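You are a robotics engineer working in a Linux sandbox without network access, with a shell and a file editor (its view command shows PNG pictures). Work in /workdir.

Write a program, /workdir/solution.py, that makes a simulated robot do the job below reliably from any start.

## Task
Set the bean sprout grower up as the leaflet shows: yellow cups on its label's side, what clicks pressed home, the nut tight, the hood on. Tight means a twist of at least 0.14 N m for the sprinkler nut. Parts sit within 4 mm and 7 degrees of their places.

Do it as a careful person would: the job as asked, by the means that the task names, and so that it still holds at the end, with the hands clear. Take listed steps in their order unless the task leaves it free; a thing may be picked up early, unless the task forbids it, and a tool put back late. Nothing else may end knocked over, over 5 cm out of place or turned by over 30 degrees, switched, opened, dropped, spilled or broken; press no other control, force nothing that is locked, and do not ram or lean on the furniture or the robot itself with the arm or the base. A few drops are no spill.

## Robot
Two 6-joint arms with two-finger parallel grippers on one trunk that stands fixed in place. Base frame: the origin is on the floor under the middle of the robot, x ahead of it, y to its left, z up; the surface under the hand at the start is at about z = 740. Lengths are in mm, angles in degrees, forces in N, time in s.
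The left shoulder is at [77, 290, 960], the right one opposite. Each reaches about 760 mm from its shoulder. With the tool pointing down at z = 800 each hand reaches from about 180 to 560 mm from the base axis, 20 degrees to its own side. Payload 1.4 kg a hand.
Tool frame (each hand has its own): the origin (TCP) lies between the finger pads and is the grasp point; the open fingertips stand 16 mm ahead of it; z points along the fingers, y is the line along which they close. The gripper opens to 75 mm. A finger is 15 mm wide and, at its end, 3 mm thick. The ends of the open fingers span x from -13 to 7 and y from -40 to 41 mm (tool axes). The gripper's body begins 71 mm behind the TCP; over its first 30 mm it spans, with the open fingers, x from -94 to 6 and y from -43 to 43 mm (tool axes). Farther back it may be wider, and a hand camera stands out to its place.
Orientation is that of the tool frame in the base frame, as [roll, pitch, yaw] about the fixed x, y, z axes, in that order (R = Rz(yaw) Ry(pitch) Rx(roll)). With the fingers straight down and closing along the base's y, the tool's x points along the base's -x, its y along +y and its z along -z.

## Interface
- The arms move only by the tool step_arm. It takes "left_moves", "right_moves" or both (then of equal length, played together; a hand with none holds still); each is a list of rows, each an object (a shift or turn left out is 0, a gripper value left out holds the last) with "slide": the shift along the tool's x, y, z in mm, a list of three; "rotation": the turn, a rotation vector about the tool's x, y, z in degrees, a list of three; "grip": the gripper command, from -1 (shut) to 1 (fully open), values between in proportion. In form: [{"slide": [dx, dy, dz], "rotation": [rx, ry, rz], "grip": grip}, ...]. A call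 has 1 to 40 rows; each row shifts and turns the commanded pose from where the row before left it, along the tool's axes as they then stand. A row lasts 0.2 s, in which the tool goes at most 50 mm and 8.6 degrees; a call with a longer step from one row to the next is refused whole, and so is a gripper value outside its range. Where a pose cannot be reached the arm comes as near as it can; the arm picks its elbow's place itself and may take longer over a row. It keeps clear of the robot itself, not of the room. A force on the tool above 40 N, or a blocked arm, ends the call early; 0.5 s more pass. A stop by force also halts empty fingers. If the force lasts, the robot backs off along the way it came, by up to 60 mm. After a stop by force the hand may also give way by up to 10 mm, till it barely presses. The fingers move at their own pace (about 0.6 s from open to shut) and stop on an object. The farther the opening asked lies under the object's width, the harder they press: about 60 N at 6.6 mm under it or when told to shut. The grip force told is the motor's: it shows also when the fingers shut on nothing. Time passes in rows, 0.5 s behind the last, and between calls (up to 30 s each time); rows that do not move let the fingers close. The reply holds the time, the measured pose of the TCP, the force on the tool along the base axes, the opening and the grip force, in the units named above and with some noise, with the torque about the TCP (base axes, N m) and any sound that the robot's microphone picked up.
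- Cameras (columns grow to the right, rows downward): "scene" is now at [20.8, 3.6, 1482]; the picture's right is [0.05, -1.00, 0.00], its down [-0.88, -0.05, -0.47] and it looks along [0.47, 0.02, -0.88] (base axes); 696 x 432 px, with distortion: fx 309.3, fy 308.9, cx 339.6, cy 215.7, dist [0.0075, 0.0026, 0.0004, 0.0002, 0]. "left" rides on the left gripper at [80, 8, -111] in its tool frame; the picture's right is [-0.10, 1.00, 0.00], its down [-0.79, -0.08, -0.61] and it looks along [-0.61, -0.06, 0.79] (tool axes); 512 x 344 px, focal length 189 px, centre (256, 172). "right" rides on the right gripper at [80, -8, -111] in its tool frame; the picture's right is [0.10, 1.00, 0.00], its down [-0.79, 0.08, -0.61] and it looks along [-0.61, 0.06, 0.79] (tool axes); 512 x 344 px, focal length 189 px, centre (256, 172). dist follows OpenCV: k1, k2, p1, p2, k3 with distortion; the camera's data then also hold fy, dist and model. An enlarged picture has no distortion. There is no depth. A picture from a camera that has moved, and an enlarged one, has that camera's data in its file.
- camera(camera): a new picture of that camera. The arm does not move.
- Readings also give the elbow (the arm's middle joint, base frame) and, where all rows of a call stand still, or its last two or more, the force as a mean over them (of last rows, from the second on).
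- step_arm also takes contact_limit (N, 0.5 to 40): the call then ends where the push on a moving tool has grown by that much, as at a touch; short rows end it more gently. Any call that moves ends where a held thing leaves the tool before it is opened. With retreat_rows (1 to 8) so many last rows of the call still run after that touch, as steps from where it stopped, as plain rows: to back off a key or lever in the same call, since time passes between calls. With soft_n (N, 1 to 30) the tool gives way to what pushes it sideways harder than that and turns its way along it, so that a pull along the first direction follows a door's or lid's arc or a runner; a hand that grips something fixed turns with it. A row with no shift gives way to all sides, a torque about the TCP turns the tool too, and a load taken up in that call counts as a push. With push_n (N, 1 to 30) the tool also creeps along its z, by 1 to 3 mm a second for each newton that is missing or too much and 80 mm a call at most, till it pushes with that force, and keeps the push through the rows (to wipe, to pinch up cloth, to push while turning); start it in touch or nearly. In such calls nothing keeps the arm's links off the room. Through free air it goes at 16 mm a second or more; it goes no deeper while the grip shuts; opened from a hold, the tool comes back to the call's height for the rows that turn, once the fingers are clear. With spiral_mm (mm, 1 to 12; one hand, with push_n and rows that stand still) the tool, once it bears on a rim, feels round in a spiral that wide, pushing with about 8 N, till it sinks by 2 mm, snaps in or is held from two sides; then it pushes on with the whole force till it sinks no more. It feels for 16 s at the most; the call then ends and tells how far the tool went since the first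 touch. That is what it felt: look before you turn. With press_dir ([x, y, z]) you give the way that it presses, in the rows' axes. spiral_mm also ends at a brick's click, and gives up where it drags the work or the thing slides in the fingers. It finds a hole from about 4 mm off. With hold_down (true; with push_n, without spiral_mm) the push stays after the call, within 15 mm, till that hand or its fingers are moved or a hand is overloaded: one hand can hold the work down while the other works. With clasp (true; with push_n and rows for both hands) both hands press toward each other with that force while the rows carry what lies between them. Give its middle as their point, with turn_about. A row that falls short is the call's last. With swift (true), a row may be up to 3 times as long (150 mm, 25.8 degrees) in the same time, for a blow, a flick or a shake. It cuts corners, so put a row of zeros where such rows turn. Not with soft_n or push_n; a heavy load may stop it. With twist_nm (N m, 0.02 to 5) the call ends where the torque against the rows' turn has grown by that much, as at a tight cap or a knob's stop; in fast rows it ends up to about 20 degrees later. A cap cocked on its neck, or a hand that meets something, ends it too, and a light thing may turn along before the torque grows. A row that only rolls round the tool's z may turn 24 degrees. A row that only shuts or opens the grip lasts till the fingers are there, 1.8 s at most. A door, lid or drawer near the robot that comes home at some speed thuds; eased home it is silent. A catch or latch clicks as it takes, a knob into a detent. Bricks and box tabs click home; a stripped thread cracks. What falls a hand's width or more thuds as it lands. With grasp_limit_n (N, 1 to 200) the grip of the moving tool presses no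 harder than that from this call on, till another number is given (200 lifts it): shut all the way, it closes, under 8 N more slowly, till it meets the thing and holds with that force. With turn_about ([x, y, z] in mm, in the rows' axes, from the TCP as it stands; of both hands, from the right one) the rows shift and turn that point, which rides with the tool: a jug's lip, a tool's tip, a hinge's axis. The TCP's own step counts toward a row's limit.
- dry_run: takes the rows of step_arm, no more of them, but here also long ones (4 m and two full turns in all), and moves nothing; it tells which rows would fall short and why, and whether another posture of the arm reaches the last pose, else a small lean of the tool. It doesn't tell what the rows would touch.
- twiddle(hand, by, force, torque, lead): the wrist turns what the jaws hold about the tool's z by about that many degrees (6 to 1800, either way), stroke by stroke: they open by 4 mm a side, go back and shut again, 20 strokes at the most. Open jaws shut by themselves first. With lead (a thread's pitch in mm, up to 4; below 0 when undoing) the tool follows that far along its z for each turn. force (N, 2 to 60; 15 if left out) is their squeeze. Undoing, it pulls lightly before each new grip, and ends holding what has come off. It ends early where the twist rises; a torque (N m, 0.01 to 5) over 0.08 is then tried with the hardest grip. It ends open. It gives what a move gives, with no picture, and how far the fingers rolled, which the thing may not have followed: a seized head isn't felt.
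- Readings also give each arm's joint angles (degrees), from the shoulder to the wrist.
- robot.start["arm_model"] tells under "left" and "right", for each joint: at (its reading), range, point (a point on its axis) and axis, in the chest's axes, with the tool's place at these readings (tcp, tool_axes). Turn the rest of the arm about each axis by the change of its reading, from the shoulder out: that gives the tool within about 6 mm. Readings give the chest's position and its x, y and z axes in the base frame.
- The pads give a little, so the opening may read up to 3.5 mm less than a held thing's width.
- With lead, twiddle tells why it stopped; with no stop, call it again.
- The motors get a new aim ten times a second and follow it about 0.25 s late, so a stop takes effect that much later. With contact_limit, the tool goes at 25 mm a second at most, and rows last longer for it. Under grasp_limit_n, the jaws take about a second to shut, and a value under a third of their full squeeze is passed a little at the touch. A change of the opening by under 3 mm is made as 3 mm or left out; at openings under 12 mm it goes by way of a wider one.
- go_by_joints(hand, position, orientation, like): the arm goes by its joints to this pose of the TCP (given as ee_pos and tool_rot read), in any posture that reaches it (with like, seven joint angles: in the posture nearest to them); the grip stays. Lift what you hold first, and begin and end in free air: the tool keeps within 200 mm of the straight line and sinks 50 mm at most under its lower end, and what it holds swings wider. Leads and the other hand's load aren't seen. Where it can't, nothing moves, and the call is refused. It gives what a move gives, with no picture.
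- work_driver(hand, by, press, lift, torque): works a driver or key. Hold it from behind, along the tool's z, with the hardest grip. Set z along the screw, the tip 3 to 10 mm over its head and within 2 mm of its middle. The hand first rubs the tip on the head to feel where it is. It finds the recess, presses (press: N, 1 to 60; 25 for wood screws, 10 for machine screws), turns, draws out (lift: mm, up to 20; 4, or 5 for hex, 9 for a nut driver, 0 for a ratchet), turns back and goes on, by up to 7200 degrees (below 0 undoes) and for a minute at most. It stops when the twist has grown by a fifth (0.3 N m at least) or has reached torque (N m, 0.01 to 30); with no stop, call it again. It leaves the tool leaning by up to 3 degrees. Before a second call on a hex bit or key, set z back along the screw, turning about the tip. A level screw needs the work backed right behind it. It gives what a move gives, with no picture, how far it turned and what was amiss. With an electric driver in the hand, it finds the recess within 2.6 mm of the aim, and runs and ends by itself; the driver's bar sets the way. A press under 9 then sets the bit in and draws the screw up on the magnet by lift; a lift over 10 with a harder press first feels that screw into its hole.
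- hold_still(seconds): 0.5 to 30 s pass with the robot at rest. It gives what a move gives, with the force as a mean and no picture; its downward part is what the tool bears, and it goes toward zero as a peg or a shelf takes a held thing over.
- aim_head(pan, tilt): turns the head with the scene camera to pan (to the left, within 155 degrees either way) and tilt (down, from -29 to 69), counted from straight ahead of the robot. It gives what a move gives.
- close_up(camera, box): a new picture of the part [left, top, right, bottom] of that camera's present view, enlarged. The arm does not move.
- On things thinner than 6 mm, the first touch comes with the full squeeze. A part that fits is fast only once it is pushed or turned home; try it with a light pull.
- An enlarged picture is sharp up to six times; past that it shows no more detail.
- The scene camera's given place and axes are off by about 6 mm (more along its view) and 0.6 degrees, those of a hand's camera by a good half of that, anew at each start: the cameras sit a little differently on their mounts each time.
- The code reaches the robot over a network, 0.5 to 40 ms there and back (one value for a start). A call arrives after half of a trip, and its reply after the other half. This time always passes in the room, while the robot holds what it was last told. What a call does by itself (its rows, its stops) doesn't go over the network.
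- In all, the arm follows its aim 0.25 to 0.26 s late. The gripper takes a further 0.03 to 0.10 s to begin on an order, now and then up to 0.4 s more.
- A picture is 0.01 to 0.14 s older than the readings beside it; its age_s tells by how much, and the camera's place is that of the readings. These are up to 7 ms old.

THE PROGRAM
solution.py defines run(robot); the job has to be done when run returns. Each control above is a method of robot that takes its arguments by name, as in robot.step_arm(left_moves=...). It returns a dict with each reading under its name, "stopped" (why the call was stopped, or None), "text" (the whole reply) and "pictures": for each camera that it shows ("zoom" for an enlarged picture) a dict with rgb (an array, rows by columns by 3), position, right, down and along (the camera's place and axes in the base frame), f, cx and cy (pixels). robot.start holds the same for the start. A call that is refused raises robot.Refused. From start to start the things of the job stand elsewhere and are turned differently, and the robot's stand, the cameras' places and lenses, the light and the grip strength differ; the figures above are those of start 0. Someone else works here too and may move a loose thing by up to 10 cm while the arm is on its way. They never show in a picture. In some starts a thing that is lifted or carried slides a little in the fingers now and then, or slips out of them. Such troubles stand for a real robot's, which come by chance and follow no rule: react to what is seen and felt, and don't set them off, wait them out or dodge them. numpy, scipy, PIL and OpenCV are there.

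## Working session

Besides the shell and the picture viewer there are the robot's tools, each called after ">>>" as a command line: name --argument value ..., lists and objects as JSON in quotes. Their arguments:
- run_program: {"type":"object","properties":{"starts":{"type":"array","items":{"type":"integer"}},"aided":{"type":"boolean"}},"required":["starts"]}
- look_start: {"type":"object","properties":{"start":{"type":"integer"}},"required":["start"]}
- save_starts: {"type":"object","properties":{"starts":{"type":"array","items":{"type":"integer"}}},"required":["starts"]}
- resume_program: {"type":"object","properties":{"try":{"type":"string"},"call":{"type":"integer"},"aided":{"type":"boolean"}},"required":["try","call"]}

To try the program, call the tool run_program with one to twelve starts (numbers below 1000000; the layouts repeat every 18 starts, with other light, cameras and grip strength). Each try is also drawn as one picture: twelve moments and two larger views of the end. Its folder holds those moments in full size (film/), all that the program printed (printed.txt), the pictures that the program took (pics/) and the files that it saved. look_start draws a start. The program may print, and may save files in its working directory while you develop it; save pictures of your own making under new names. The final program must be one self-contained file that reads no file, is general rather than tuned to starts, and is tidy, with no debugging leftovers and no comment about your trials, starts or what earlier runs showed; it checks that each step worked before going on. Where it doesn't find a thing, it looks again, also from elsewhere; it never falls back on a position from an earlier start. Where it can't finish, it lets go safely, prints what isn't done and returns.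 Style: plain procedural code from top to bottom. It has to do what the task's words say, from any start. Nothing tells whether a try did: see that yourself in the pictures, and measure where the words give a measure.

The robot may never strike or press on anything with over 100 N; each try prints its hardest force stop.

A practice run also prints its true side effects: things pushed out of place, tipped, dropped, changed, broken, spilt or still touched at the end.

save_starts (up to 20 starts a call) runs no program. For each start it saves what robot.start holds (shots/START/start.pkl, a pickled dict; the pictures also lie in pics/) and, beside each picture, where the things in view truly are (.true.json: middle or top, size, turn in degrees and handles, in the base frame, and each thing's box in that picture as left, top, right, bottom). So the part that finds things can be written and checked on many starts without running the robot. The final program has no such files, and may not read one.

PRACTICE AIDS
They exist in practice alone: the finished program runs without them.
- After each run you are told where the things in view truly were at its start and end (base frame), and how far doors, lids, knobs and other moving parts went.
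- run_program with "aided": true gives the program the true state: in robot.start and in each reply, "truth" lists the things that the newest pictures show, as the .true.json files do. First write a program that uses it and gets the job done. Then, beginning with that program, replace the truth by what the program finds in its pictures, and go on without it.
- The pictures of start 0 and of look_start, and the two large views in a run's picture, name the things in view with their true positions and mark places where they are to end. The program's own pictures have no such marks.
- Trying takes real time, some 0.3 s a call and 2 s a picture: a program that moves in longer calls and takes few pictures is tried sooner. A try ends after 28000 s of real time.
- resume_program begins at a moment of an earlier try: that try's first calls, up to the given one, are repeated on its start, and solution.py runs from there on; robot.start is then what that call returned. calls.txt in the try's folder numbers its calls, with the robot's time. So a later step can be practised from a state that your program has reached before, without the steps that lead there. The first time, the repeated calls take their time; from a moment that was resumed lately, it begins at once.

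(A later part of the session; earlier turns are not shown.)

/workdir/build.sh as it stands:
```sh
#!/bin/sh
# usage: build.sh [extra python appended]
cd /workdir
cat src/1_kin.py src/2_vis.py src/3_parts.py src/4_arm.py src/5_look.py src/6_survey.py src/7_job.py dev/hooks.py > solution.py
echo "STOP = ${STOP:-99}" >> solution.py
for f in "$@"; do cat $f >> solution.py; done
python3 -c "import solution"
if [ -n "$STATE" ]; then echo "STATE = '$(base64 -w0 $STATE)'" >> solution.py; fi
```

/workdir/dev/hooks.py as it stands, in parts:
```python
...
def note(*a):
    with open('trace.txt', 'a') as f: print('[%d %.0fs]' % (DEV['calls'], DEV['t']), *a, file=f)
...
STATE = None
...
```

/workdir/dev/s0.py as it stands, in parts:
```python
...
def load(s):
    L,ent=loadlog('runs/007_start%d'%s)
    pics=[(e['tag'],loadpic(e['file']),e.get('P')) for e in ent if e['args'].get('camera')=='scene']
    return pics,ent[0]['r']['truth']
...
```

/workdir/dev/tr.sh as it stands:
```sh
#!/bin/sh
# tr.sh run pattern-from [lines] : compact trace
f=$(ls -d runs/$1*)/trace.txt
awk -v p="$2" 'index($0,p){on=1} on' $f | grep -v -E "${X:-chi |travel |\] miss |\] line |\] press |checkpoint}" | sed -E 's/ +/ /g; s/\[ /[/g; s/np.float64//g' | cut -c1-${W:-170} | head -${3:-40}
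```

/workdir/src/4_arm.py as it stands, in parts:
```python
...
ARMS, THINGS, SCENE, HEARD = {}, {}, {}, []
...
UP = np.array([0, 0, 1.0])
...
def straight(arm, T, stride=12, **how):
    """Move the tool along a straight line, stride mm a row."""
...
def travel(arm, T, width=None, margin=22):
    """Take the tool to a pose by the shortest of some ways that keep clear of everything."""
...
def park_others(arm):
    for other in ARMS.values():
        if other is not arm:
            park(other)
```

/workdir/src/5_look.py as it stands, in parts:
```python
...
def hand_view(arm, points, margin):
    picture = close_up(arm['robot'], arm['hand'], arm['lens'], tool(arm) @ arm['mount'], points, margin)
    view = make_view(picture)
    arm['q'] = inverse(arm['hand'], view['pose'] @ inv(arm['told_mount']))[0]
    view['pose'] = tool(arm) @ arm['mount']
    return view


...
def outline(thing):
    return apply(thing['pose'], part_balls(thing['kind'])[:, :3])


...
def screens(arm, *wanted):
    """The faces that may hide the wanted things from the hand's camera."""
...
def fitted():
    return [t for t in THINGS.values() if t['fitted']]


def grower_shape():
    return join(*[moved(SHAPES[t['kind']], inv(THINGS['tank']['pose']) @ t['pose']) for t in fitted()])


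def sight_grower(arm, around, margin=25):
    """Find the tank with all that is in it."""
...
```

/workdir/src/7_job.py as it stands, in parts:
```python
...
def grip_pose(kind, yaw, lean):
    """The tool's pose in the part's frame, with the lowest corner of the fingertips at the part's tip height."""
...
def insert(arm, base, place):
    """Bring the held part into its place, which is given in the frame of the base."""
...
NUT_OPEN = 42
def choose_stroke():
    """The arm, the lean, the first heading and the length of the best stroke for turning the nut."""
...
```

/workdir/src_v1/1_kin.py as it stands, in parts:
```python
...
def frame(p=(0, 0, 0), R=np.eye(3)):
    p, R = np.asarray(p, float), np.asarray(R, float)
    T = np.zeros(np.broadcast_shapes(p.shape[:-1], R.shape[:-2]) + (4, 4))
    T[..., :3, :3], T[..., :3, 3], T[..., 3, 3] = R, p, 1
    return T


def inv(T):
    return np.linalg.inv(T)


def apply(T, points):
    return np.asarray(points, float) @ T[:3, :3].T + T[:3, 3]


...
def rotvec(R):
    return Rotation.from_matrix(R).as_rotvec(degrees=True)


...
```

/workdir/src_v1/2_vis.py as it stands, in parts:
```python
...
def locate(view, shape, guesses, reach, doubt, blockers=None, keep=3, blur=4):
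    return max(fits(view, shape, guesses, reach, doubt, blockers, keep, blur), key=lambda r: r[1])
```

```bash
cd /workdir && ls runs | tail -8; W=190 dev/tr.sh 029_start16 "===== nut" 120
```

```text
025_start1
026_start1
027_start1
028_start1
029_start16
029_start2
029_start4
029_start7
[562 830s] ===== nut
[562 830s] grip left nut lean -35 yaw 0 0 cost inf inf inf
[562 830s] grip right nut lean 35 yaw 324 42 cost 133 101 25
[564 837s] v227 sight 0.93 [-3.25 0.36 -4.22] [-0.27 1.04 0.6 ] [4.13 3.98 2.77 1.1 1.1 2.06]
[566 839s] v228 near 0.92 [0.42 0.51 -0.33] [-0.95 2.44 -8.49]
[571 845s] width 28.9
[573 847s] v229 load 0.89 [0.15 -0.03 0.31] [0.2 0.06 0.33] [0.2 0.06 0.31 0.31 0.19 0.27] 28.9 29.7
[575 852s] v230 load 0.90 [0. 0.01 -0.01] [-0.06 0.02 -0.07] [0.2 0.06 0.31 0.29 0.2 0.25] 28.9 30.2
[576 852s] v231 sight 0.54 [0.55 -0.74 1.05] [-0.03 0.33 -0.5 ] [3.66 3.45 3.1 0.53 0.58 0.77]
[578 855s] v232 sight 0.49 [0.88 0.42 0.12] [0.08 -0.02 -0.07] [2.87 2.78 2.84 0.46 0.49 0.71]
[579 855s] v233 load 0.90 [0.04 -0.01 -0.06] [0.02 0.01 0.04] [0.2 0.06 0.31 0.3 0.21 0.25] 28.9 30.3
[579 855s] v234 base 0.72 [-0.32 -0.67 0.41] [1.08 1.15 0.41 0.54 0.51 6.77]
[581 860s] lowered [-0.51 -0.36 0.58] [1.11 0.82 0. ] F [-0.4, 1.2, 2.8] w 28.9
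[582 861s] down [0.47 -0.05 1.89] [-0.09 -0.16 0.02] F [4.6, 3.5, 2.5] w 28.9
[584 864s] eased [-0.01 -0.38 1.12] [0.11 -0.3 -0.01] F [-0.2, 0.6, 2.0] w 28.9
[588 866s] v235 sight 0.57 [0.55 -0.85 1.2 ] [-0.28 0.25 -0.11] [2.99 2.86 2.88 0.46 0.49 0.7 ]
[588 866s] v236 placed 0.89 [-0.92 -1.42 1.38] [0.32 -0.36 6.39]
[588 866s] strokes left 30 30.0 117
[591 879s] v237 sight 0.52 [1.48 -1.5 -0.6 ] [0.04 -0.38 -0.05] [3. 3.04 2.74 0.49 0.51 0.68]
[593 882s] v238 nut 0.74 [1.32 1.52 -0.15] 6.346569399045619
[593 882s] v239 cross 0.53 [0.17 0.51 0.63] 91.63353421189127
[593 882s] gap 8.09 skew 1.3 {} rel 0
[597 890s] stroke 6 by 93 rate 7.0 twist 0.07 w 28.5 [-6.3, 0.6, -0.5] [0.49 -0.53 -1.69 -0.06 -1.44 -2.53] dz -17.4
[602 898s] v240 nut 0.75 [-1.71 -2.21 -0.73] 21.016019544816583
[602 898s] v241 cross 0.53 [-1.64 -1.43 -0.3 ] 21.55913905108013
[602 898s] gap 7.67 skew 21.3 {} rel 0
[608 908s] stroke 21 by 108 rate 7.0 twist 0.11 w 27.4 [-3.7, 1.5, 0.8] [0.12 -0.53 -0.76 -0.92 -2. -2.58] dz -18.7
[613 916s] v242 nut 0.67 [-0.25 -0.04 -0.25] 36.0087656600602
[613 916s] v243 cross 0.52 [0.04 -2.05 0.33] 52.40019642241717
[613 916s] gap 7.09 skew 52.1 {} rel 0
[619 926s] stroke 0 by 87 rate 7.0 twist 0.08 w 28.5 [-3.0, -0.1, -0.8] [0.19 -1.7 0.44 -2.23 -1.72 -1.72] dz -20.6
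[624 934s] v244 nut 0.69 [0.04 -0.03 -0.02] 57.30079338686759
[624 934s] v245 cross 0.59 [-0.35 0.14 0.19] 71.27220016741177
[624 934s] gap 6.87 skew 71.0 {} rel 0
[627 942s] stroke 21 by 108 rate 7.0 twist 0.10 w 27.0 [-6.2, 2.3, 0.2] [0.02 0.22 -1.38 -0.13 -1.11 -3.17] dz -13.9
[632 950s] v246 nut 0.73 [-0. -0.4 -0.54] 70.78315499945317
[632 950s] v247 cross 0.58 [0.12 1.51 -0.3 ] 117.4191694351002
[632 950s] gap 6.64 skew 27.1 {} rel 0
[638 960s] stroke -1 by 86 rate 7.0 twist 0.08 w 28.9 [-7.3, 1.4, -5.8] [0.21 -0.34 -1.71 -0.53 -2.69 -2.53] dz -17.7
[640 963s] REPLY step_arm None ['heard=pop']
[646 971s] LAG [-23.1 61.18 35.69 73.87 -23.68 -56.63] [-23.06 71.21 40.63 79.3 -17.38 -57.22] ['t: 970.9', 'stops so far: 1'] [0.7, -0.2, 26.9]
[650 977s] v248 nut 0.52 [-0.68 6.24 -0.49] 86.16158630606074
[650 977s] v249 cross 0.38 [-5.61 0.48 -0.33] 120.41501782870398
[650 977s] gap 6.48 skew 30.1 {} rel 0
[654 985s] stroke 14 by 101 rate 7.0 twist 0.05 w 27.4 [-4.9, 2.0, -0.6] [0.28 1.37 -0.88 1.98 -2.22 -2.24] dz 1.4
[661 995s] LAG [-23.61 58.83 38.02 72.21 -23.05 -56.97] [-23.61 67.46 42.42 77.35 -18.11 -56.71] ['t: 995.2', 'stops so far: 1'] [-2.1, 0.7, 22.2]
[662 996s] LAG [-23.65 59.14 38.72 72.03 -22.97 -57.05] [-23.59 69.28 43.84 78.17 -16.97 -56.77] ['t: 996.5', 'stops so far: 1'] [0.3, -0.5, 27.2]
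[666 1003s] v250 nut 0.57 [-1.06 -0.55 0.78] 110.43436125295989
[666 1003s] v251 cross 0.46 [0.11 -1.07 1.21] 123.3931399832576
[666 1003s] gap 6.05 skew 33.1 {} rel 0
[670 1010s] stroke 2 by 89 rate 7.0 twist 0.06 w 28.9 [-6.4, 3.3, 0.0] [0.35 1.17 -1.23 0.56 -2.07 -2.58] dz -2.5
[678 1021s] LAG [-23.83 59.86 37.36 72.41 -23.33 -56.54] [-23.87 69.4 43.34 78.33 -17.17 -56.62] ['t: 1021.2', 'stops so far: 1'] [0.0, -0.2, 25.6]
[682 1028s] v252 nut 0.59 [0.69 -0.3 -0.43] 128.04142504843392
[682 1028s] v253 cross 0.39 [0.06 0.67 -0.62] -144.69342700711834
[682 1028s] gap 6.24 skew 35.0 {} rel 0
[685 1035s] stroke 20 by 107 rate 7.0 twist 0.04 w 27.4 [-6.3, 3.1, 0.0] [0.23 2.22 -2.59 3.16 -2.18 -2.07] dz -0.4
[692 1045s] LAG [-23.71 57.55 40.55 70.1 -23.25 -56.75] [-23.7 66.6 44.41 75.72 -18.16 -56.3 ] ['t: 1044.9', 'stops so far: 1'] [-0.4, 0.9, 22.6]
[693 1046s] LAG [-23.73 57.97 41.03 69.65 -23.17 -56.71] [-23.73 68.27 46.25 76.41 -17.03 -56.31] ['t: 1046.3', 'stops so far: 1'] [2.1, -0.3, 28.2]
[697 1053s] v254 nut 0.63 [-1.19 -0.07 -0.65] 134.29600322382757
[697 1053s] v255 cross 0.41 [0.89 -1.73 -0.52] -153.9433411133657
[697 1053s] gap 6.11 skew 25.8 {} rel 0
[700 1061s] stroke 26 by 113 rate 7.0 twist 0.06 w 28.9 [-0.2, -0.1, 0.7] [0.32 1.54 -0.28 0.59 -1.98 -1.05] dz 3.4
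[707 1071s] LAG [-23.84 59.38 37.53 72.25 -23.02 -56.7 ] [-23.91 68.13 41.47 77.55 -18.03 -56.34] ['t: 1070.6', 'stops so far: 1'] [-2.3, 1.2, 21.7]
[708 1072s] LAG [-23.87 60.11 37.99 71.97 -22.88 -56.63] [-23.87 70.31 42.73 78.26 -16.97 -56.72] ['t: 1071.9', 'stops so far: 1'] [1.2, 0.2, 26.1]
[712 1078s] v256 nut 0.51 [1.43 0.93 0.3 ] 130.92860507750584
[712 1078s] v257 cross 0.51 [-1.77 1.23 0.97] -173.02728480914774
[712 1078s] gap 5.45 skew 6.7 {} rel 0
[715 1086s] stroke 23 by 110 rate 7.0 twist 0.05 w 27.4 [-5.0, 1.9, -1.2] [0.23 1.47 -0.77 1.37 -2. -2.54] dz 1.3
[722 1095s] LAG [-23.87 58.7 38.06 72.18 -23.24 -56.52] [-23.94 67.21 42.86 77. -18.28 -56.3 ] ['t: 1095.1', 'stops so far: 1'] [-3.0, 1.0, 22.1]
[723 1096s] LAG [-23.85 59.19 38.37 72.19 -23.16 -56.55] [-23.94 69.3 43.69 78.21 -17.1 -56.45] ['t: 1096.4', 'stops so far: 1'] [0.2, -0.7, 27.6]
[727 1103s] v258 nut 0.73 [-3.48 -2.88 0.47] 128.64778771373773
[727 1103s] v259 cross 0.51 [4.44 -0.71 -0.15] 165.36150699471145
[727 1103s] gap 6.06 skew 75.1 {} rel 0
[731 1112s] stroke 21 by 108 rate 7.0 twist 0.04 w 28.5 [-2.6, 0.9, 0.7] [0.44 0.53 0.32 -0.4 -1.35 -1.6 ] dz -2.9
[738 1121s] LAG [-23.92 61.95 32.39 74.94 -24.14 -57.01] [-23.97 70.6 36.48 80.41 -18.63 -56.85] ['t: 1121.0', 'stops so far: 1'] [-0.3, 0.3, 21.7]
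[739 1122s] LAG [-23.93 61.98 33.57 74.46 -24.13 -57. ] [-23.99 72.58 38.11 80.9 -17.44 -57.13] ['t: 1122.3', 'stops so far: 1'] [1.9, -0.5, 27.9]
[743 1129s] v260 nut 0.39 [-3.43 3.74 0.35] 128.2335630353929
[743 1129s] v261 cross 0.36 [-0.65 -5.98 0.45] -174.9876332323357
[743 1129s] gap 5.96 skew 4.7 {} rel 0
[746 1136s] stroke 20 by 107 rate 7.0 twist 0.07 w 27.4 [-0.6, 0.0, -0.1] [0.34 0.19 -0.61 -0.88 -1.62 -2.89] dz -10.6
[753 1146s] LAG [-24.19 63.26 29.13 77.38 -23.87 -55.57] [-24.17 72.02 33.33 82. -18.52 -56.06] ['t: 1145.8', 'stops so far: 1'] [-3.9, 0.5, 22.6]
[754 1147s] LAG [-24.18 64.31 28.39 78.13 -23.84 -55.68] [-24.22 73.76 34.87 82.61 -17.25 -56.27] ['t: 1147.1', 'stops so far: 1'] [-0.1, 0.1, 26.7]
[756 1149s] REPLY step_arm None ['heard=snap']
[758 1154s] v262 nut 0.77 [2.94 -4.79 -0.36] 150.5122511651696
[758 1154s] v263 cross 0.58 [1.29 7.17 -1.03] -149.2658110210569
[758 1154s] gap 6.63 skew 30.4 {} rel 0
[764 1164s] stroke 7 by 94 rate 7.0 twist 0.09 w 29.2 [-3.5, 0.6, 0.4] [0.21 -0.1 -1.26 -0.25 -2.46 -2.87] dz -15.4
[769 1172s] v264 nut 0.71 [-0.17 -0.18 -0.24] 166.44010422842453
[769 1172s] v265 cross 0.60 [0.65 -0.01 -0.25] -150.4467325726148
[769 1172s] gap 6.64 skew 29.3 {} rel 0
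[772 1179s] stroke 22 by 109 rate 7.0 twist 0.09 w 27.0 [-5.1, 1.6, -0.5] [0.25 0.33 -1.69 -0.08 -1.94 -2.9 ] dz -13.9
[773 1180s] REPLY step_arm None ['heard=pop']
[779 1188s] LAG [-23.56 66.41 22.96 81.15 -23.64 -56.76] [-23.6 74.58 28. 84.85 -18.32 -56.95] ['t: 1188.5', 'stops so far: 1'] [-3.8, 0.3, 22.0]
[780 1190s] LAG [-23.56 67.49 21.62 81.86 -23.55 -56.91] [-23.59 77.12 28.21 86.18 -17.11 -57.54] ['t: 1189.9', 'stops so far: 1'] [-1.1, 0.1, 26.3]
[784 1196s] v266 nut 0.44 [5.96 -1.08 -0.37] -179.96193574661004
[784 1196s] v267 cross 0.47 [-4.79 2.46 1.61] -172.31857388773983
[784 1196s] gap 4.66 skew 7.4 {} rel 0
[787 1203s] stroke 0 by 87 rate 7.0 twist 0.03 w 28.9 [-4.2, 1.1, -1.4] [0.34 1.06 -0.4 0.9 -2.41 -2.46] dz -0.2
[795 1214s] LAG [-23.53 57.05 44.9 67.67 -22.93 -56.87] [-23.48 66.55 50.9 73.24 -17.04 -56.76] ['t: 1213.7', 'stops so far: 1'] [-1.1, -0.1, 26.9]
[799 1220s] v268 nut 0.53 [0.79 0.07 -0.6 ] -166.14337374006757
[799 1220s] v269 cross 0.40 [-1.42 -0.95 -0.7 ] -166.01696948255483
[799 1220s] gap 4.76 skew 13.7 {} rel 0
[802 1227s] stroke 14 by 101 rate 7.0 twist 0.05 w 27.8 [-6.4, 3.3, -1.3] [0.3 1.87 -1.9 2.81 -2.28 -2.22] dz 0.6
[809 1236s] LAG [-23.38 56.18 43.41 68.92 -23.33 -56.62] [-23.31 64.41 48.62 73.7 -18.39 -56.16] ['t: 1236.5', 'stops so far: 1'] [-2.4, 0.6, 22.4]
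[810 1238s] LAG [-23.34 56.39 44.25 68.55 -23.28 -56.64] [-23.3 66.31 49.84 74.8 -17.24 -56.35] ['t: 1237.8', 'stops so far: 1'] [2.1, -1.1, 27.7]
[814 1245s] v270 nut 0.53 [0.09 0.27 0.15] -153.10728801423184
[814 1245s] v271 cross 0.44 [-0.41 -0.28 0.04] -81.55007427544588
[814 1245s] gap 4.88 skew 8.2 {} rel 0
[817 1253s] stroke 27 by 114 rate 7.0 twist 0.06 w 29.2 [-4.0, 2.5, -1.7] [0.16 1.37 -0.38 1.65 -2.27 -2.06] dz 2.0
[824 1262s] LAG [-23.23 56.67 42.34 69.17 -23.35 -56.82] [-23.21 65.16 47.26 74.2 -18.31 -56.29] ['t: 1262.1', 'stops so far: 1'] [-1.4, 0.7, 22.0]
[825 1263s] LAG [-23.27 57.29 42.84 69.04 -23.27 -56.61] [-23.16 67.02 48.72 75.16 -17.17 -56.35] ['t: 1263.4', 'stops so far: 1'] [1.4, -0.7, 27.6]
[829 1271s] v272 nut 0.67 [-2.18 2.65 0.14] -123.19261755292716
[829 1271s] v273 cross 0.47 [3.55 -1.4 0.14] -106.0332773243799
[829 1271s] gap 4.88 skew 73.7 {} rel 0
[832 1278s] stroke 21 by 108 rate 7.0 twist 0.05 w 27.4 [-3.7, 1.0, -1.0] [0.47 0.97 -0.37 0.43 -1.49 -2.73] dz -1.3
[839 1287s] LAG [-23.53 59.33 37.1 72.7 -24.18 -56.77] [-23.49 67.86 41.87 77.3 -18.88 -56.73] ['t: 1287.0', 'stops so far: 1'] [-0.7, 0.6, 22.6]
[840 1288s] LAG [-23.61 60.17 36.82 72.66 -24.04 -56.79] [-23.46 69.84 43.09 78.21 -17.63 -56.97] ['t: 1288.3', 'stops so far: 1'] [-3.1, -0.2, 26.5]
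[841 1289s] REPLY step_arm stopped in row 1 (left hand): the arm was blocked; the commanded pose is now the measured one []
[845 1295s] v274 nut 0.46 [-0.15 -2.9 -0.35] -85.06328430838319
[845 1295s] v275 cross 0.40 [-2.12 -0.13 -0.19] -27.798683160190937
```

```bash
cd /workdir; W=190 X="chi |travel |\] miss |\] line |\] press |checkpoint| nut 0| cross 0" dev/tr.sh 029_start7 "===== nut" 70
```

```text
[634 963s] ===== nut
[634 963s] grip left nut lean -35 yaw 0 0 cost inf inf inf
[634 963s] grip right nut lean 35 yaw 108 30 cost 131 99 25
[636 969s] v228 sight 0.80 [-0. 1.93 -1.26] [-0.14 0.09 -1.13] [3.95 3.81 4.63 4.02 4.03 2.07]
[638 971s] v229 near 0.82 [-0.1 0.86 -0. ] [-1.38 2.79 -11.48]
[643 977s] width 27.0
[645 979s] v230 load 0.81 [-1.5 -0.06 -1.59] [-0.52 0.69 -2.73] [0.23 0.06 0.35 0.36 0.19 0.34] 27.0 26.7
[647 986s] v231 load 0.85 [0.55 0.04 0.65] [-0.79 -1.82 -0.56] [0.2 0.06 0.34 0.34 0.19 0.29] 27.0 26.0
[648 986s] v232 sight 0.56 [-1.22 -1.07 0.3 ] [-0.19 0.01 0.37] [3.73 3.44 3.15 0.54 0.6 0.76]
[650 989s] v233 sight 0.49 [1.41 0.72 -0.39] [0.45 -0.2 -0.24] [2.97 2.74 2.6 0.47 0.51 0.72]
[651 989s] v234 load 0.82 [0.02 -0.03 -0.04] [-0.12 0.01 0.11] [0.2 0.06 0.33 0.33 0.2 0.29] 27.0 25.8
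[651 989s] v235 base 0.61 [-0.06 1.27 -0.1 ] [1.48 0.81 0.46 0.38 0.68 6.87]
[653 994s] lowered [-0.02 -1.27 0.89] [-0.47 -0.58 0.52] F [-2.2, -0.8, 1.7] w 27.0
[654 995s] down [-0.26 -0.66 2.16] [0.08 0.08 0.36] F [3.4, 2.5, 2.6] w 27.0
[656 997s] eased [0.19 -0.98 1.35] [-0.03 0.14 0.22] F [-1.0, 0.5, 0.9] w 27.0
[660 1000s] v236 sight 0.50 [0.59 -0.26 0.34] [0.02 -0.52 0.02] [3.06 2.81 2.63 0.45 0.5 0.71]
[660 1000s] v237 placed 0.81 [-0.2 0.23 0.86] [0.34 0.94 30.36]
[660 1000s] strokes right 20 111.0 159
[662 1005s] v238 sight 0.50 [-2.62 -1.96 0.04] [-0.03 0.78 -0.49] [3.21 2.91 2.51 0.5 0.52 0.69]
[664 1008s] gap 8.72 skew 0.3 {} rel 0
[670 1020s] stroke 103 by 151 rate 7.0 twist 0.07 w 28.6 [-5.8, -4.4, -0.2] [-0. 1.41 -0.51 0.69 -1.55 -2.04] dz -0.4
[675 1029s] gap 8.23 skew 85.9 {} rel 0
[678 1037s] stroke 95 by 143 rate 7.0 twist 0.09 w 26.9 [-5.5, -3.7, -0.3] [0.08 1.1 -0.23 0.53 -1.6 -2.18] dz -0.3
[683 1047s] gap 7.72 skew 83.7 {} rel 0
[687 1056s] stroke 93 by 141 rate 7.0 twist 0.01 w 26.9 [-6.1, -3.5, 0.3] [-0.02 1.22 -0.5 0.78 -1.42 -2.05] dz 2.3
[692 1065s] gap 7.64 skew 81.6 {} rel 0
[697 1075s] stroke 101 by 149 rate 7.0 twist 0.03 w 28.6 [-5.3, -3.9, -0.3] [0. 1.4 -0.71 0.9 -1.5 -2.02] dz -0.2
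[702 1085s] gap 7.36 skew 77.8 {} rel 0
[705 1093s] stroke 98 by 146 rate 7.0 twist 0.03 w 29.1 [-5.2, -4.7, -0.4] [-0.13 1.14 -0.33 0.64 -1.5 -1.98] dz 0.2
[710 1102s] gap 6.68 skew 76.4 {} rel 0
[713 1110s] stroke 96 by 144 rate 7.0 twist 0.09 w 28.6 [-5.5, -3.4, -0.5] [-0.1 1.14 -0.72 1.14 -1.35 -1.76] dz -1.0
[718 1120s] gap 6.15 skew 73.2 {} rel 0
[721 1128s] stroke 94 by 142 rate 7.0 twist 0.07 w 27.0 [-3.5, -2.0, 0.1] [-0.23 1.89 -1.92 1.91 -1.02 -1.82] dz -1.0
[726 1137s] gap 5.63 skew 70.9 {} rel 0
[729 1144s] stroke 91 by 139 rate 7.0 twist 0.07 w 27.0 [-3.9, -2.8, -0.5] [-0.3 1.24 -1.26 1.01 -1.08 -0.59] dz -1.3
[734 1154s] gap 5.06 skew 68.4 {} rel 0
[737 1162s] stroke 99 by 147 rate 7.0 twist 0.05 w 28.6 [-6.0, -2.9, -0.5] [-0.28 1.85 -1.52 1.4 -1.2 -0.72] dz 0.3
[742 1172s] gap 4.57 skew 65.0 {} rel 0
[745 1180s] stroke 98 by 146 rate 7.0 twist 0.04 w 29.1 [-5.7, -2.5, -0.3] [-0.22 2.13 -1.78 1.89 -1.4 -1.89] dz -0.1
[750 1189s] gap 3.87 skew 62.0 {} rel 0
[753 1197s] stroke 97 by 145 rate 7.0 twist 0.04 w 28.6 [-5.7, -4.5, 0.2] [-0.32 1.86 -1.8 1.8 -1.34 -1.86] dz -1.0
[758 1206s] gap 3.28 skew 58.2 {} rel 0
[762 1216s] stroke 94 by 142 rate 7.0 twist 0.09 w 27.0 [-6.0, -3.9, -1.6] [-0.32 1.84 -1.78 1.67 -1.52 -1.5 ] dz -0.9
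[767 1225s] gap 2.72 skew 55.3 {} rel 0
[771 1234s] stroke 93 by 141 rate 7.0 twist 0.07 w 27.2 [-5.6, -3.5, 1.1] [-0.3 1.68 -1.54 1.99 -1.56 -1.71] dz -4.1
[776 1243s] gap 2.37 skew 53.8 {} rel 0
[779 1252s] stroke 99 by 147 rate 7.0 twist 0.02 w 28.6 [-4.7, -2.6, -0.3] [-0.34 2.64 -3.07 2.46 -1.19 -1.68] dz -0.4
[784 1261s] gap 1.77 skew 48.2 {} rel 0
[787 1269s] stroke 97 by 145 rate 7.0 twist 0.03 w 28.9 [-5.6, -4.4, -0.8] [-0.3 2.15 -2.11 1.75 -1.41 -1.84] dz -0.1
[792 1278s] gap 1.36 skew 47.0 {} rel 0
[795 1286s] stroke 96 by 144 rate 7.0 twist 0.29 w 28.6 [-5.2, -3.7, 1.3] [-0.41 2.29 -2.56 2.37 -1.12 -2.63] dz -0.9
[800 1296s] v271 sight 0.41 [0.25 0.07 0.03] [0.23 0.2 -0.2 ] [2.87 2.62 2.41 0.46 0.5 0.69]
[801 1296s] gap 0.91 skew 37.0 {} rel 0
[807 1307s] stroke 95 by 37 rate 2.5 twist 0.30 w 27.0 [4.6, 2.0, 0.6] [-0.44 -0.75 -0.64 0.17 -0.57 -2.41] dz -2.4
[812 1313s] v274 sight 0.42 [0.4 -0.45 0.33] [-0.19 0.07 0.07] [2.87 2.62 2.39 0.46 0.5 0.69]
[813 1313s] gap 0.46 skew 10.6 {} rel 0
[816 1318s] stroke 93 by 11 rate 2.5 twist 0.38 w 28.4 [4.6, 2.7, 0.5] [-0.39 -1.26 0.47 -1.31 -0.83 -2.72] dz 0.4
[821 1324s] v277 sight 0.42 [0.14 0.38 0.05] [0.18 0.26 -0.1 ] [2.89 2.63 2.39 0.46 0.5 0.69]
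[822 1324s] gap 0.51 skew 2.1 {} rel 0
[823 1328s] ===== hood
[823 1328s] grip left hood lean -35 yaw 0 0 cost inf inf inf
[823 1328s] grip right hood lean 30 yaw 15 15 cost 51 24 24
[825 1332s] v280 sight 0.74 [0.03 -1.54 -0.84] [0.04 0.34 -0.55] [4.45 3.89 2.74 1.08 1.1 2.06]
[827 1334s] v281 near 0.72 [-0.18 2.66 0.1 ] [-0.67 -5.43 -6.56]
[830 1338s] width 26.7
[832 1339s] v282 load 0.70 [0.5 -0.03 -0.23] [-0.04 -0.09 -0.08] [0.21 0.54 0.33 0.29 0.25 0.18] 26.7 55.6
[834 1344s] v283 scenetank 0.48 [1.04 -0.86 -0.57] [0.01 -0.01 0.08]
[835 1344s] v284 scenehood 0.72 [-0.61 0.18 -0.96] [-8.94 3.5 142.41] [-1.06 1.52 0.91]
[838 1349s] v285 scenetank 0.44 [1.34 -0.75 0.35] [0.01 0. 0.28]
[838 1349s] v286 scenehood 0.76 [-0.33 -1.55 -1.06] [-2.73 -2.11 50.25] [-0.14 0.41 -0.28]
```

```bash
cd /workdir && ls runs/029_start16/*.pkl | tr '\n' ' '; cat > dev/x1.py <<'EOF'

def tighten():
    arm, lean, first, length = choose_stroke()
    park_others(arm)
    start = grip_pose('nut', first - 18, lean)
    travel(arm, frame(THINGS['nut']['pose'][:3, 3]) @ start @ frame([0, 0, -40]), NUT_OPEN)
    sight_grower(arm, outline(THINGS['tank']))
    note('bias', arm['bias'], np.sqrt(np.diag(arm['spread'])), arm['sag'], arm['band'])
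    for yaw in list(np.linspace(first - 5, first - length, 7)) + list(np.linspace(first - length, first - 5, 7))[1:]:
        straight(arm, frame(THINGS['nut']['pose'][:3, 3] + 22 * UP) @ grip_pose('nut', yaw, lean))
        tank = THINGS['tank']
        view = hand_view(arm, outline(tank), 10)
        T, score, _ = locate(view, grower_shape(), [tank['pose'] @ frame(d) for d in ([0,0,0],[0,0,-10],[0,0,10])], 25, [8, 8, 8, 2, 2, 2], screens(arm, *fitted()))
        D = T @ inv(tank['pose']); n = THINGS['nut']['pose'][:3, 3]
        note('DRY %.0f' % yaw, arm['q'], 'score %.2f' % score, apply(D, n) - n, rotvec(D[:3, :3]), 'lag', arm['aim'] - arm['q'])
    raise SystemExit
def advance(step, done):
    try: tighten()
    except SystemExit: done[step] = 1
def clear_hands(): pass
EOF
python3 - <<'EOF'
import sys; sys.path.insert(0,'/workdir')
import re
s=open('/workdir/src/7_job.py').read()
print(list(range(1)))
EOF
STOP=14 STATE=$(ls runs/029_start16/state_*nuton.pkl | head -1) ./build.sh dev/x1.py; ls runs/029_start16/state_*nuton.pkl
```

```text
runs/029_start16/fits.pkl runs/029_start16/state_0079_drain_cap.pkl runs/029_start16/state_0136_pump.pkl runs/029_start16/state_0160_deck.pkl runs/029_start16/state_0191_riser.pkl runs/029_start16/state_0241_far_left_cup.pkl runs/029_start16/state_0277_far_right_cup.pkl runs/029_start16/state_0303_near_left_cup.pkl runs/029_start16/state_0329_near_right_cup.pkl runs/029_start16/state_0364_far_left_weight.pkl runs/029_start16/state_0408_far_right_weight.pkl runs/029_start16/state_0432_near_left_weight.pkl runs/029_start16/state_0460_near_right_weight.pkl runs/029_start16/state_0562_cross.pkl runs/029_start16/state_0588_nuton.pkl runs/029_start16/state_0868_nuton.pkl [0]
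runs/029_start16/state_0588_nuton.pkl
runs/029_start16/state_0868_nuton.pkl
```

>>> resume_program --try "029_start16" --call 588

```text
start 16: the program crashed; ended at 866 s after 0 calls; force stops 0; side effects: none; picture: runs/030_start16/film.png
truly, at the start (base frame, mm): cup deck middle [530.0, 275.0, 764.0], turned -90.0 degrees; soybean cup middle [428.0, 451.0, 776.0], turned 107.0 degrees; bean weight middle [292.0, 229.0, 762.0], turned 5.0 degrees; soybean cup middle [375.0, -108.0, 776.0], turned -118.0 degrees; bean weight middle [329.0, 147.0, 764.0], turned 135.0 degrees; mung bean cup middle [355.0, -200.0, 776.0], turned -90.0 degrees; bean weight middle [395.0, 60.0, 764.0], turned 100.0 degrees; mung bean cup middle [396.0, 346.0, 776.0], turned -118.0 degrees; bean weight middle [355.0, -26.0, 764.0], turned -90.0 degrees; sprinkler cross middle [355.0, -305.0, 762.0], turned -90.0 degrees; smoked hood middle [530.0, -172.0, 813.0], turned -90.0 degrees; drain cap middle [571.0, -322.0, 759.0], turned -36.0 degrees; water pump middle [745.0, 306.0, 755.0], turned -147.0 degrees; riser pipe middle [500.0, 412.0, 802.0], turned -90.0 degrees; sprinkler nut middle [524.0, -345.0, 756.0], turned -99.0 degrees; grey sprouter board middle [470.0, 50.0, 754.0], turned -90.0 degrees
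truly, at the end (base frame, mm): cup deck middle [530.0, 51.0, 804.0], turned -90.0 degrees; soybean cup middle [489.0, 92.0, 809.0], turned 66.0 degrees; bean weight middle [492.0, 12.0, 837.0], turned -93.0 degrees; soybean cup middle [491.0, 12.0, 809.0], turned -98.0 degrees; bean weight middle [490.0, 91.0, 837.0], turned 140.0 degrees; mung bean cup middle [571.0, 10.0, 809.0], turned -57.0 degrees; bean weight middle [572.0, 9.0, 837.0], turned 115.0 degrees; mung bean cup middle [570.0, 91.0, 809.0], turned -97.0 degrees; bean weight middle [570.0, 92.0, 837.0], turned -60.0 degrees; sprinkler cross middle [531.0, 50.0, 862.0], turned -88.0 degrees; smoked hood middle [530.0, -172.0, 813.0], turned -90.0 degrees; water pump middle [530.0, 50.0, 770.0], turned -180.0 degrees; riser pipe middle [530.0, 50.0, 829.0], turned -130.0 degrees; sprinkler nut middle [530.0, 50.0, 882.0], turned -48.0 degrees; sprouter tank middle [530.0, 50.0, 774.0], turned -90.0 degrees; grey sprouter board middle [470.0, 50.0, 754.0], turned -90.0 degrees
Traceback (most recent call last):
  File "solution.py", line 1729, in run
    ARMS[hand] = new_arm(robot, hand)
                 ~~~~~~~^^^^^^^^^^^^^
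  File "solution.py", line 496, in new_arm
    T, view = told_pose(robot.start, hand), make_view(robot.start['pictures'][hand])
                                                      ~~~~~~~~~~~~~~~~~~~~~~~^^^^^^
KeyError: 'left'
```

```bash
cd /workdir && cat runs/030*/trace.txt | cut -c1-220 | grep -v -E "chi|travel"; W=200 X="chi |travel |\] miss |checkpoint" dev/tr.sh 029_start16 "===== cross" 75
```

```text
[460 624s] ===== cross
[460 624s] grip left cross lean -35 yaw 0 0 cost inf inf inf
[460 624s] grip right cross lean 45 yaw 0 0 cost 178 120 37
[462 630s] v205 sight 0.78 [-5.97 0.74 3.28] [-0.49 1.07 -0.1 ] [4.58 3.54 4.68 1.08 1.1 2.06]
[464 632s] v206 near 0.74 [1.65 0.46 -0.24] [0.56 0.32 -8.48]
[466 634s] width 10.7
[468 636s] v207 load 0.75 [0.17 0.07 0.46] [0.06 0.23 -0.55] [0.2 0.14 0.24 0.16 0.18 0.13] 10.7 50.3
[470 641s] v208 load 0.74 [-0.05 -0.02 0.06] [0.12 -0.09 0.33] [0.23 0.16 0.26 0.19 0.2 0.17] 10.7 51.1
[471 641s] v209 sight 0.66 [0.3 -0.63 -0.18] [-0.05 0.5 0.6 ] [3.37 3.91 3.51 0.62 0.54 0.73]
[473 643s] v210 sight 0.57 [1.65 -0.06 -0.87] [0.08 0.04 0.54] [2.82 2.93 2.84 0.51 0.49 0.72]
[474 643s] v211 load 0.73 [-0. -0.03 0.07] [-0.01 0.09 0.17] [0.23 0.15 0.26 0.18 0.21 0.16] 10.7 50.9
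[474 643s] v212 base 0.82 [-1.04 0.05 0.49] [1.11 0.18 0.33 0.11 0.57 2.84]
[474 643s] line [-3.86 5.93] gap 15.3
[475 646s] line [-2.97 2.78] gap 13.5
[476 648s] line [-1.44 3.19] gap 12.1
[477 650s] line [-1.09 3.32] gap 10.7
[478 651s] line [-1.14 3.99] gap 8.2
[479 653s] line [-0.53 3.41] gap 7.7
[480 655s] line [-1.58 1.69] gap 7.9
[481 656s] line [-1.15 2.63] gap 7.1
[482 658s] line [-1.41 2.12] gap 7.1
[483 659s] line [-1.68 2.46] gap 7.0
[484 661s] line [-1.69 1.72] gap 7.2
[485 662s] line [-0.43 4.49] gap 5.6
[487 666s] lowered [4.02 -4.9 23.76] [7.88 7.82 3.95] F [-4.4, -2.8, 1.3] w 10.7
[488 667s] press 3 [553.82 42.98 891.76]
[489 668s] pushed [4.76 -5.27 24.68] [8.28 7.99 4.08] F [-0.3, 0.6, 0.4] w 10.7
[490 686s] LAG [39.83 46.61 67.57 19.28 -22.86 -33.25] [38.22 52.5 51. 37.84 -15.69 -30.94] ['t: 685.6', 'the right tool went since the first touch: [0.3, -0.4, 4.4]', 'stops so far: 1'] [0.5, -4.3, 9
[490 686s] REPLY step_arm None ['the right tool went since the first touch=[0.3, -0.4, 4.4]']
[491 686s] felt [3.51 1.71 26.57] [10.99 -3.13 0.71] F [4.2, 3.7, 1.2] w 10.7
[493 688s] v213 sight 0.57 [-1.24 2.65 0.33] [0.05 0.07 0.65] [2.67 2.91 2.81 0.49 0.46 0.69]
[494 688s] v214 load 0.75 [-0.27 0. 0.12] [0.2 0.31 0.17] [0.25 0.17 0.3 0.19 0.2 0.15] 10.7 50.8
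[494 688s] v215 base 0.74 [-0.93 0.18 0.33] [1.19 0.19 0.35 0.13 0.56 3.53]
[494 688s] line [8.92 -0.93] gap 12.6
[495 690s] line [5.47 3.28] gap 4.5
[496 692s] line [3.62 3.73] gap 1.2
[497 694s] line [3.97 3.46] gap 0.9
[498 695s] line [3.18 2.94] gap 0.9
[499 696s] line [3.01 2.89] gap 0.8
[500 698s] line [2.8 2.8] gap 0.8
[501 699s] line [2.7 2.7] gap 0.8
[502 700s] line [2.67 2.62] gap 0.6
[503 702s] line [2.84 2.4 ] gap 0.8
[504 703s] line [3.15 2.35] gap 0.6
[505 704s] line [3.42 2.45] gap 0.4
[507 707s] lowered [-5.12 -3.93 23.8 ] [4.37 -6.83 -1.21] F [1.5, 1.1, 3.3] w 10.7
[508 708s] press 3 [538.92 43.19 897.78]
[509 710s] pushed [-6.35 -4.77 24.73] [5.11 -7.73 -1.28] F [4.4, 3.1, 1.4] w 10.7
[510 728s] LAG [43.14 38.31 93.43 -13.19 -33.41 -32.14] [43.19 41.94 76.58 15.29 -32.56 -30.94] ['t: 728.1', 'the right tool went since the first touch: [0.8, 0.2, 1.3]', 'stops so far: 1'] [2.8, 2.4,
[510 728s] REPLY step_arm None ['the right tool went since the first touch=[0.8, 0.2, 1.3]']
[511 729s] felt [-3.54 -2.18 23.27] [14.75 -18.58 -2.78] F [4.7, 3.5, 0.4] w 10.7
[513 731s] v216 sight 0.50 [1.05 -1.94 0.01] [-0.07 0.18 -0.19] [2.66 2.87 2.8 0.49 0.46 0.68]
[514 731s] v217 load 0.73 [0.23 0.04 -0.26] [0.06 0.57 -0.09] [0.22 0.15 0.27 0.19 0.21 0.15] 10.7 50.7
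[514 731s] v218 base 0.73 [-0.27 0.01 0.02] [1.21 0.28 0.35 0.2 0.6 4.39]
[514 731s] line [11.09 6.17] gap 6.5
[515 733s] line [10.07 5.24] gap 2.2
[516 735s] line [6.12 4.8 ] gap 1.6
[517 736s] line [3.41 2.84] gap 1.4
[518 738s] line [2.76 1.91] gap 1.4
[519 739s] line [0.89 1.5 ] gap 1.6
[520 741s] line [0.42 1.38] gap 1.7
[521 743s] line [0.42 1.18] gap 1.7
[522 744s] line [0.78 0.22] gap 1.5
[523 746s] line [0.89 0.43] gap 1.5
[524 748s] line [0.48 0.59] gap 1.6
[525 750s] line [0.64 0.5 ] gap 1.6
[527 753s] lowered [-0.88 0.13 24.98] [0.35 -3.95 -0.29] F [-1.1, 0.3, 4.5] w 10.7
[528 754s] press 3 [546.1 48.35 897.42]
[529 756s] pushed [-1.12 0.28 26.14] [0.77 -4.36 -0.25] F [3.2, 2.4, 2.9] w 10.7
[530 773s] LAG [43.31 44.27 75.55 8.38 -35.04 -30.07] [43.11 48.76 63.17 25.45 -32.87 -30.07] ['t: 773.3', 'the right tool went since the first touch: [0.6, 0.4, 2.8]', 'stops so far: 1'] [-1.4, -0.6,
[530 773s] REPLY step_arm None ['the right tool went since the first touch=[0.6, 0.4, 2.8]']
[531 774s] felt [2.66 1.79 26.79] [5.3 -11.47 -1.72] F [2.1, 2.8, 2.6] w 10.7
[533 776s] v219 sight 0.53 [1.08 0.63 -0.3 ] [0.28 -0.05 0.03] [2.64 2.85 2.8 0.49 0.46 0.68]
[534 776s] v220 load 0.72 [-0.1 -0.04 -0.02] [-0.07 0.63 0.11] [0.23 0.16 0.27 0.19 0.2 0.16] 10.7 50.7
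[534 776s] v221 base 0.78 [-0.31 -0.19 0.13] [1.11 0.27 0.31 0.2 0.53 3.65]cat: 'runs/030*/trace.txt': No such file or directory
```

```bash
cd /workdir && cat >> dev/hooks.py <<'EOF'
_new_arm = new_arm
def new_arm(robot, hand):
    return _new_arm(robot, hand) if STATE is None else None
EOF
python3 - <<'EOF'
import pickle,glob
import numpy as np
np.set_printoptions(precision=2,suppress=True,linewidth=200)
for r in ('029_start16','029_start7','029_start4','029_start2'):
  for f in sorted(glob.glob('/workdir/runs/%s/state_*.pkl'%r))[::1 if r=='029_start16' else 4]:
    s=pickle.load(open(f,'rb'))
    print(f[-28:].ljust(28), *['%s %s %s'%(h[0],a['sag'],a['band']) for h,a in s['arms'].items()])
  print([a['bias'] for a in s['arms'].values()])
EOF
STOP=14 STATE=runs/029_start16/state_0588_nuton.pkl ./build.sh dev/x1.py
```

```text
t16/state_0079_drain_cap.pkl l [-0.    0.6  -0.35  0.19  0.17 -0.01] [0.19 1.3  0.68 0.69 0.49 0.59] r [ 0.07  0.15 -1.49  0.43 -0.29 -0.02] [0.12 1.35 0.53 0.73 0.57 0.61]
_start16/state_0136_pump.pkl l [ 0.18 -0.14 -0.52 -0.45 -0.25  0.08] [0.23 1.29 0.72 0.86 0.57 0.58] r [ 0.04  0.54 -0.44 -0.18  0.08  0.06] [0.13 1.32 0.56 0.7  0.6  0.64]
_start16/state_0160_deck.pkl l [ 0.19 -0.26 -0.22 -0.12 -0.11  0.07] [0.16 1.36 0.79 0.8  0.61 0.55] r [ 0.04  0.54 -0.44 -0.18  0.08  0.06] [0.13 1.32 0.56 0.7  0.6  0.64]
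start16/state_0191_riser.pkl l [-0.1  -0.13 -0.36  0.23  0.05  0.04] [0.13 1.35 0.73 0.71 0.6  0.55] r [ 0.04  0.54 -0.44 -0.18  0.08  0.06] [0.13 1.32 0.56 0.7  0.6  0.64]
/state_0241_far_left_cup.pkl l [-0.05 -0.57 -0.25 -0.32 -0.36  0.03] [0.19 1.27 0.75 0.89 0.81 0.58] r [ 0.04  0.54 -0.44 -0.18  0.08  0.06] [0.13 1.32 0.56 0.7  0.6  0.64]
state_0277_far_right_cup.pkl l [-0.11 -0.53  0.2   1.   -0.29 -0.08] [0.16 1.35 0.64 1.01 0.78 0.62] r [ 0.04  0.54 -0.44 -0.18  0.08  0.06] [0.13 1.32 0.56 0.7  0.6  0.64]
state_0303_near_left_cup.pkl l [-0.12 -0.14  0.14 -0.68 -0.2   0.02] [0.15 1.36 0.62 0.98 0.75 0.59] r [ 0.04  0.54 -0.44 -0.18  0.08  0.06] [0.13 1.32 0.56 0.7  0.6  0.64]
tate_0329_near_right_cup.pkl l [-0.04  0.24  0.21 -0.73 -0.56 -0.05] [0.17 1.33 0.64 0.96 0.72 0.61] r [ 0.89 -1.3   0.34 -0.01  0.21 -0.34] [0.19 1.25 0.64 0.73 0.58 0.7 ]
ate_0364_far_left_weight.pkl l [-0.06 -0.15 -0.12  0.09 -0.    0.11] [0.18 1.37 0.62 0.83 0.71 0.6 ] r [ 0.03 -0.25 -0.28  0.38  0.67  0.52] [0.22 1.22 0.61 0.76 0.55 0.73]
te_0408_far_right_weight.pkl l [ 0.09  0.21 -0.83 -0.24  0.18  0.05] [0.18 1.26 0.58 0.8  0.67 0.6 ] r [ 0.03 -0.33  0.38  0.55  0.17  1.21] [0.28 1.17 0.58 0.75 0.52 0.76]
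te_0432_near_left_weight.pkl l [ 0.12 -0.09 -0.08 -0.03  0.02  0.1 ] [0.18 1.21 0.63 0.8  0.66 0.61] r [ 0.03 -0.33  0.38  0.55  0.17  1.21] [0.28 1.17 0.58 0.75 0.52 0.76]
e_0460_near_right_weight.pkl l [ 0.08  0.01  0.27 -0.39 -0.05  0.12] [0.17 1.18 0.66 0.77 0.64 0.6 ] r [ 1.45 -2.46  2.49 -0.39 -0.2  -0.33] [0.34 1.23 0.55 0.74 0.53 0.74]
start16/state_0562_cross.pkl l [ 0.08  0.01  0.27 -0.39 -0.05  0.12] [0.17 1.18 0.66 0.77 0.64 0.6 ] r [ 0.05 -0.41 -0.08  0.22 -0.13  0.03] [0.33 1.33 0.73 0.67 0.7  0.79]
start16/state_0588_nuton.pkl l [ 0.08  0.01  0.27 -0.39 -0.05  0.12] [0.17 1.18 0.66 0.77 0.64 0.6 ] r [-0.22 -0.06 -0.31  0.23 -0.   -0.03] [0.25 1.4  0.75 0.8  0.73 0.77]
start16/state_0868_nuton.pkl l [ 0.06  0.42 -0.22 -0.03  0.11 -0.17] [0.33 1.5  0.85 0.77 0.78 0.73] r [-0.18  0.46 -0.22 -0.24  0.12 -0.03] [0.23 1.37 0.77 0.77 0.7  0.77]
[array([  0.72,   0.7 ,  -0.4 ,  -2.49,  -1.59,  -4.14, -16.46,  -5.09,   3.34]), array([ -0.18,   0.86,  -0.32,   0.71,   2.24,  -0.21,   1.37, -10.22,  -2.1 ])]
rt7/state_0097_drain_cap.pkl l [ 0.02  0.75 -0.55 -0.2  -0.02 -0.03] [0.18 1.27 0.71 0.66 0.56 0.63] r [ 0.11 -0.29 -0.45  0.07 -0.13 -0.06] [0.12 1.29 0.62 0.77 0.61 0.5 ]
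/state_0317_far_left_cup.pkl l [0.12 0.67 0.1  0.21 0.04 0.02] [0.11 1.38 0.78 0.76 0.77 0.63] r [ 0.53 -1.01  1.05 -0.74 -0.42 -0.26] [0.11 1.14 0.65 0.76 0.57 0.53]
ate_0511_far_left_weight.pkl l [-0.13  0.16  0.15 -0.82  0.13  0.16] [0.1  1.29 0.71 0.72 0.63 0.57] r [ 0.59 -0.36  0.66 -0.53 -0.4  -0.34] [0.13 1.26 0.64 0.84 0.64 0.4 ]
_start7/state_0634_cross.pkl l [-0.13  0.16  0.15 -0.82  0.13  0.16] [0.1  1.29 0.71 0.72 0.63 0.57] r [ 0.07 -0.7   0.46 -0.28 -0.16 -0.06] [0.17 1.21 0.7  0.82 0.76 0.44]
[array([-0.08,  0.32,  1.09,  3.57,  1.52, -3.39,  6.09, -0.35,  4.03]), array([ 0.18,  0.24, -0.59,  0.04, -0.52, -0.82, -6.31, -1.42, -2.58])]
rt4/state_0071_drain_cap.pkl l [ 0.05  0.09  0.35 -0.42 -0.04 -0.01] [0.2  1.21 0.67 0.74 0.54 0.61] r [-0.08 -0.28  0.02 -0.19  0.22 -0.07] [0.2  1.17 0.52 0.73 0.58 0.58]
/state_0198_far_left_cup.pkl l [ 0.29 -0.26 -0.21  0.09  0.04 -0.32] [0.22 1.09 0.69 0.75 0.61 0.57] r [ 0.05  0.61 -0.53  0.17  0.16 -0.06] [0.17 1.14 0.49 0.76 0.56 0.58]
ate_0323_far_left_weight.pkl l [-0.01 -0.11 -0.07 -0.11 -0.1  -0.1 ] [0.18 1.11 0.71 0.78 0.58 0.57] r [ 0.05  0.61 -0.53  0.17  0.16 -0.06] [0.17 1.14 0.49 0.76 0.56 0.58]
[array([-0.37, -0.14,  0.56, -1.5 ,  0.16, -2.92, 10.94,  4.01, -0.68]), array([ 0.22,  0.24,  0.28, -3.4 , -0.63,  2.02, -1.86,  3.15,  0.72])]
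rt2/state_0083_drain_cap.pkl l [ 0.07  0.29  0.26 -0.49 -0.05 -0.12] [0.18 1.23 0.68 0.74 0.57 0.58] r [-0.06 -0.12 -0.63  0.04 -0.17  0.09] [0.23 1.1  0.63 0.71 0.61 0.51]
/state_0236_far_left_cup.pkl l [-0.22 -0.06  0.51 -0.66 -0.07 -0.09] [0.23 1.12 0.76 0.76 0.7  0.52] r [ 0.02 -0.73  0.6  -0.4   0.03  0.07] [0.1  1.2  0.67 0.64 0.59 0.38]
ate_0361_far_left_weight.pkl l [-0.21  0.1  -0.59  0.36 -0.02 -0.03] [0.18 1.26 0.7  0.74 0.68 0.54] r [ 0.03  0.32 -0.45  0.16  0.34  0.04] [0.1  1.17 0.7  0.67 0.56 0.37]
[array([-0.6 ,  0.34, -0.54,  1.13, -0.13, -0.44,  5.1 ,  0.38, -1.15]), array([-0.18,  0.24,  0.48, -0.56, -0.12, -3.25, -0.02, -6.5 , -1.  ])]
```

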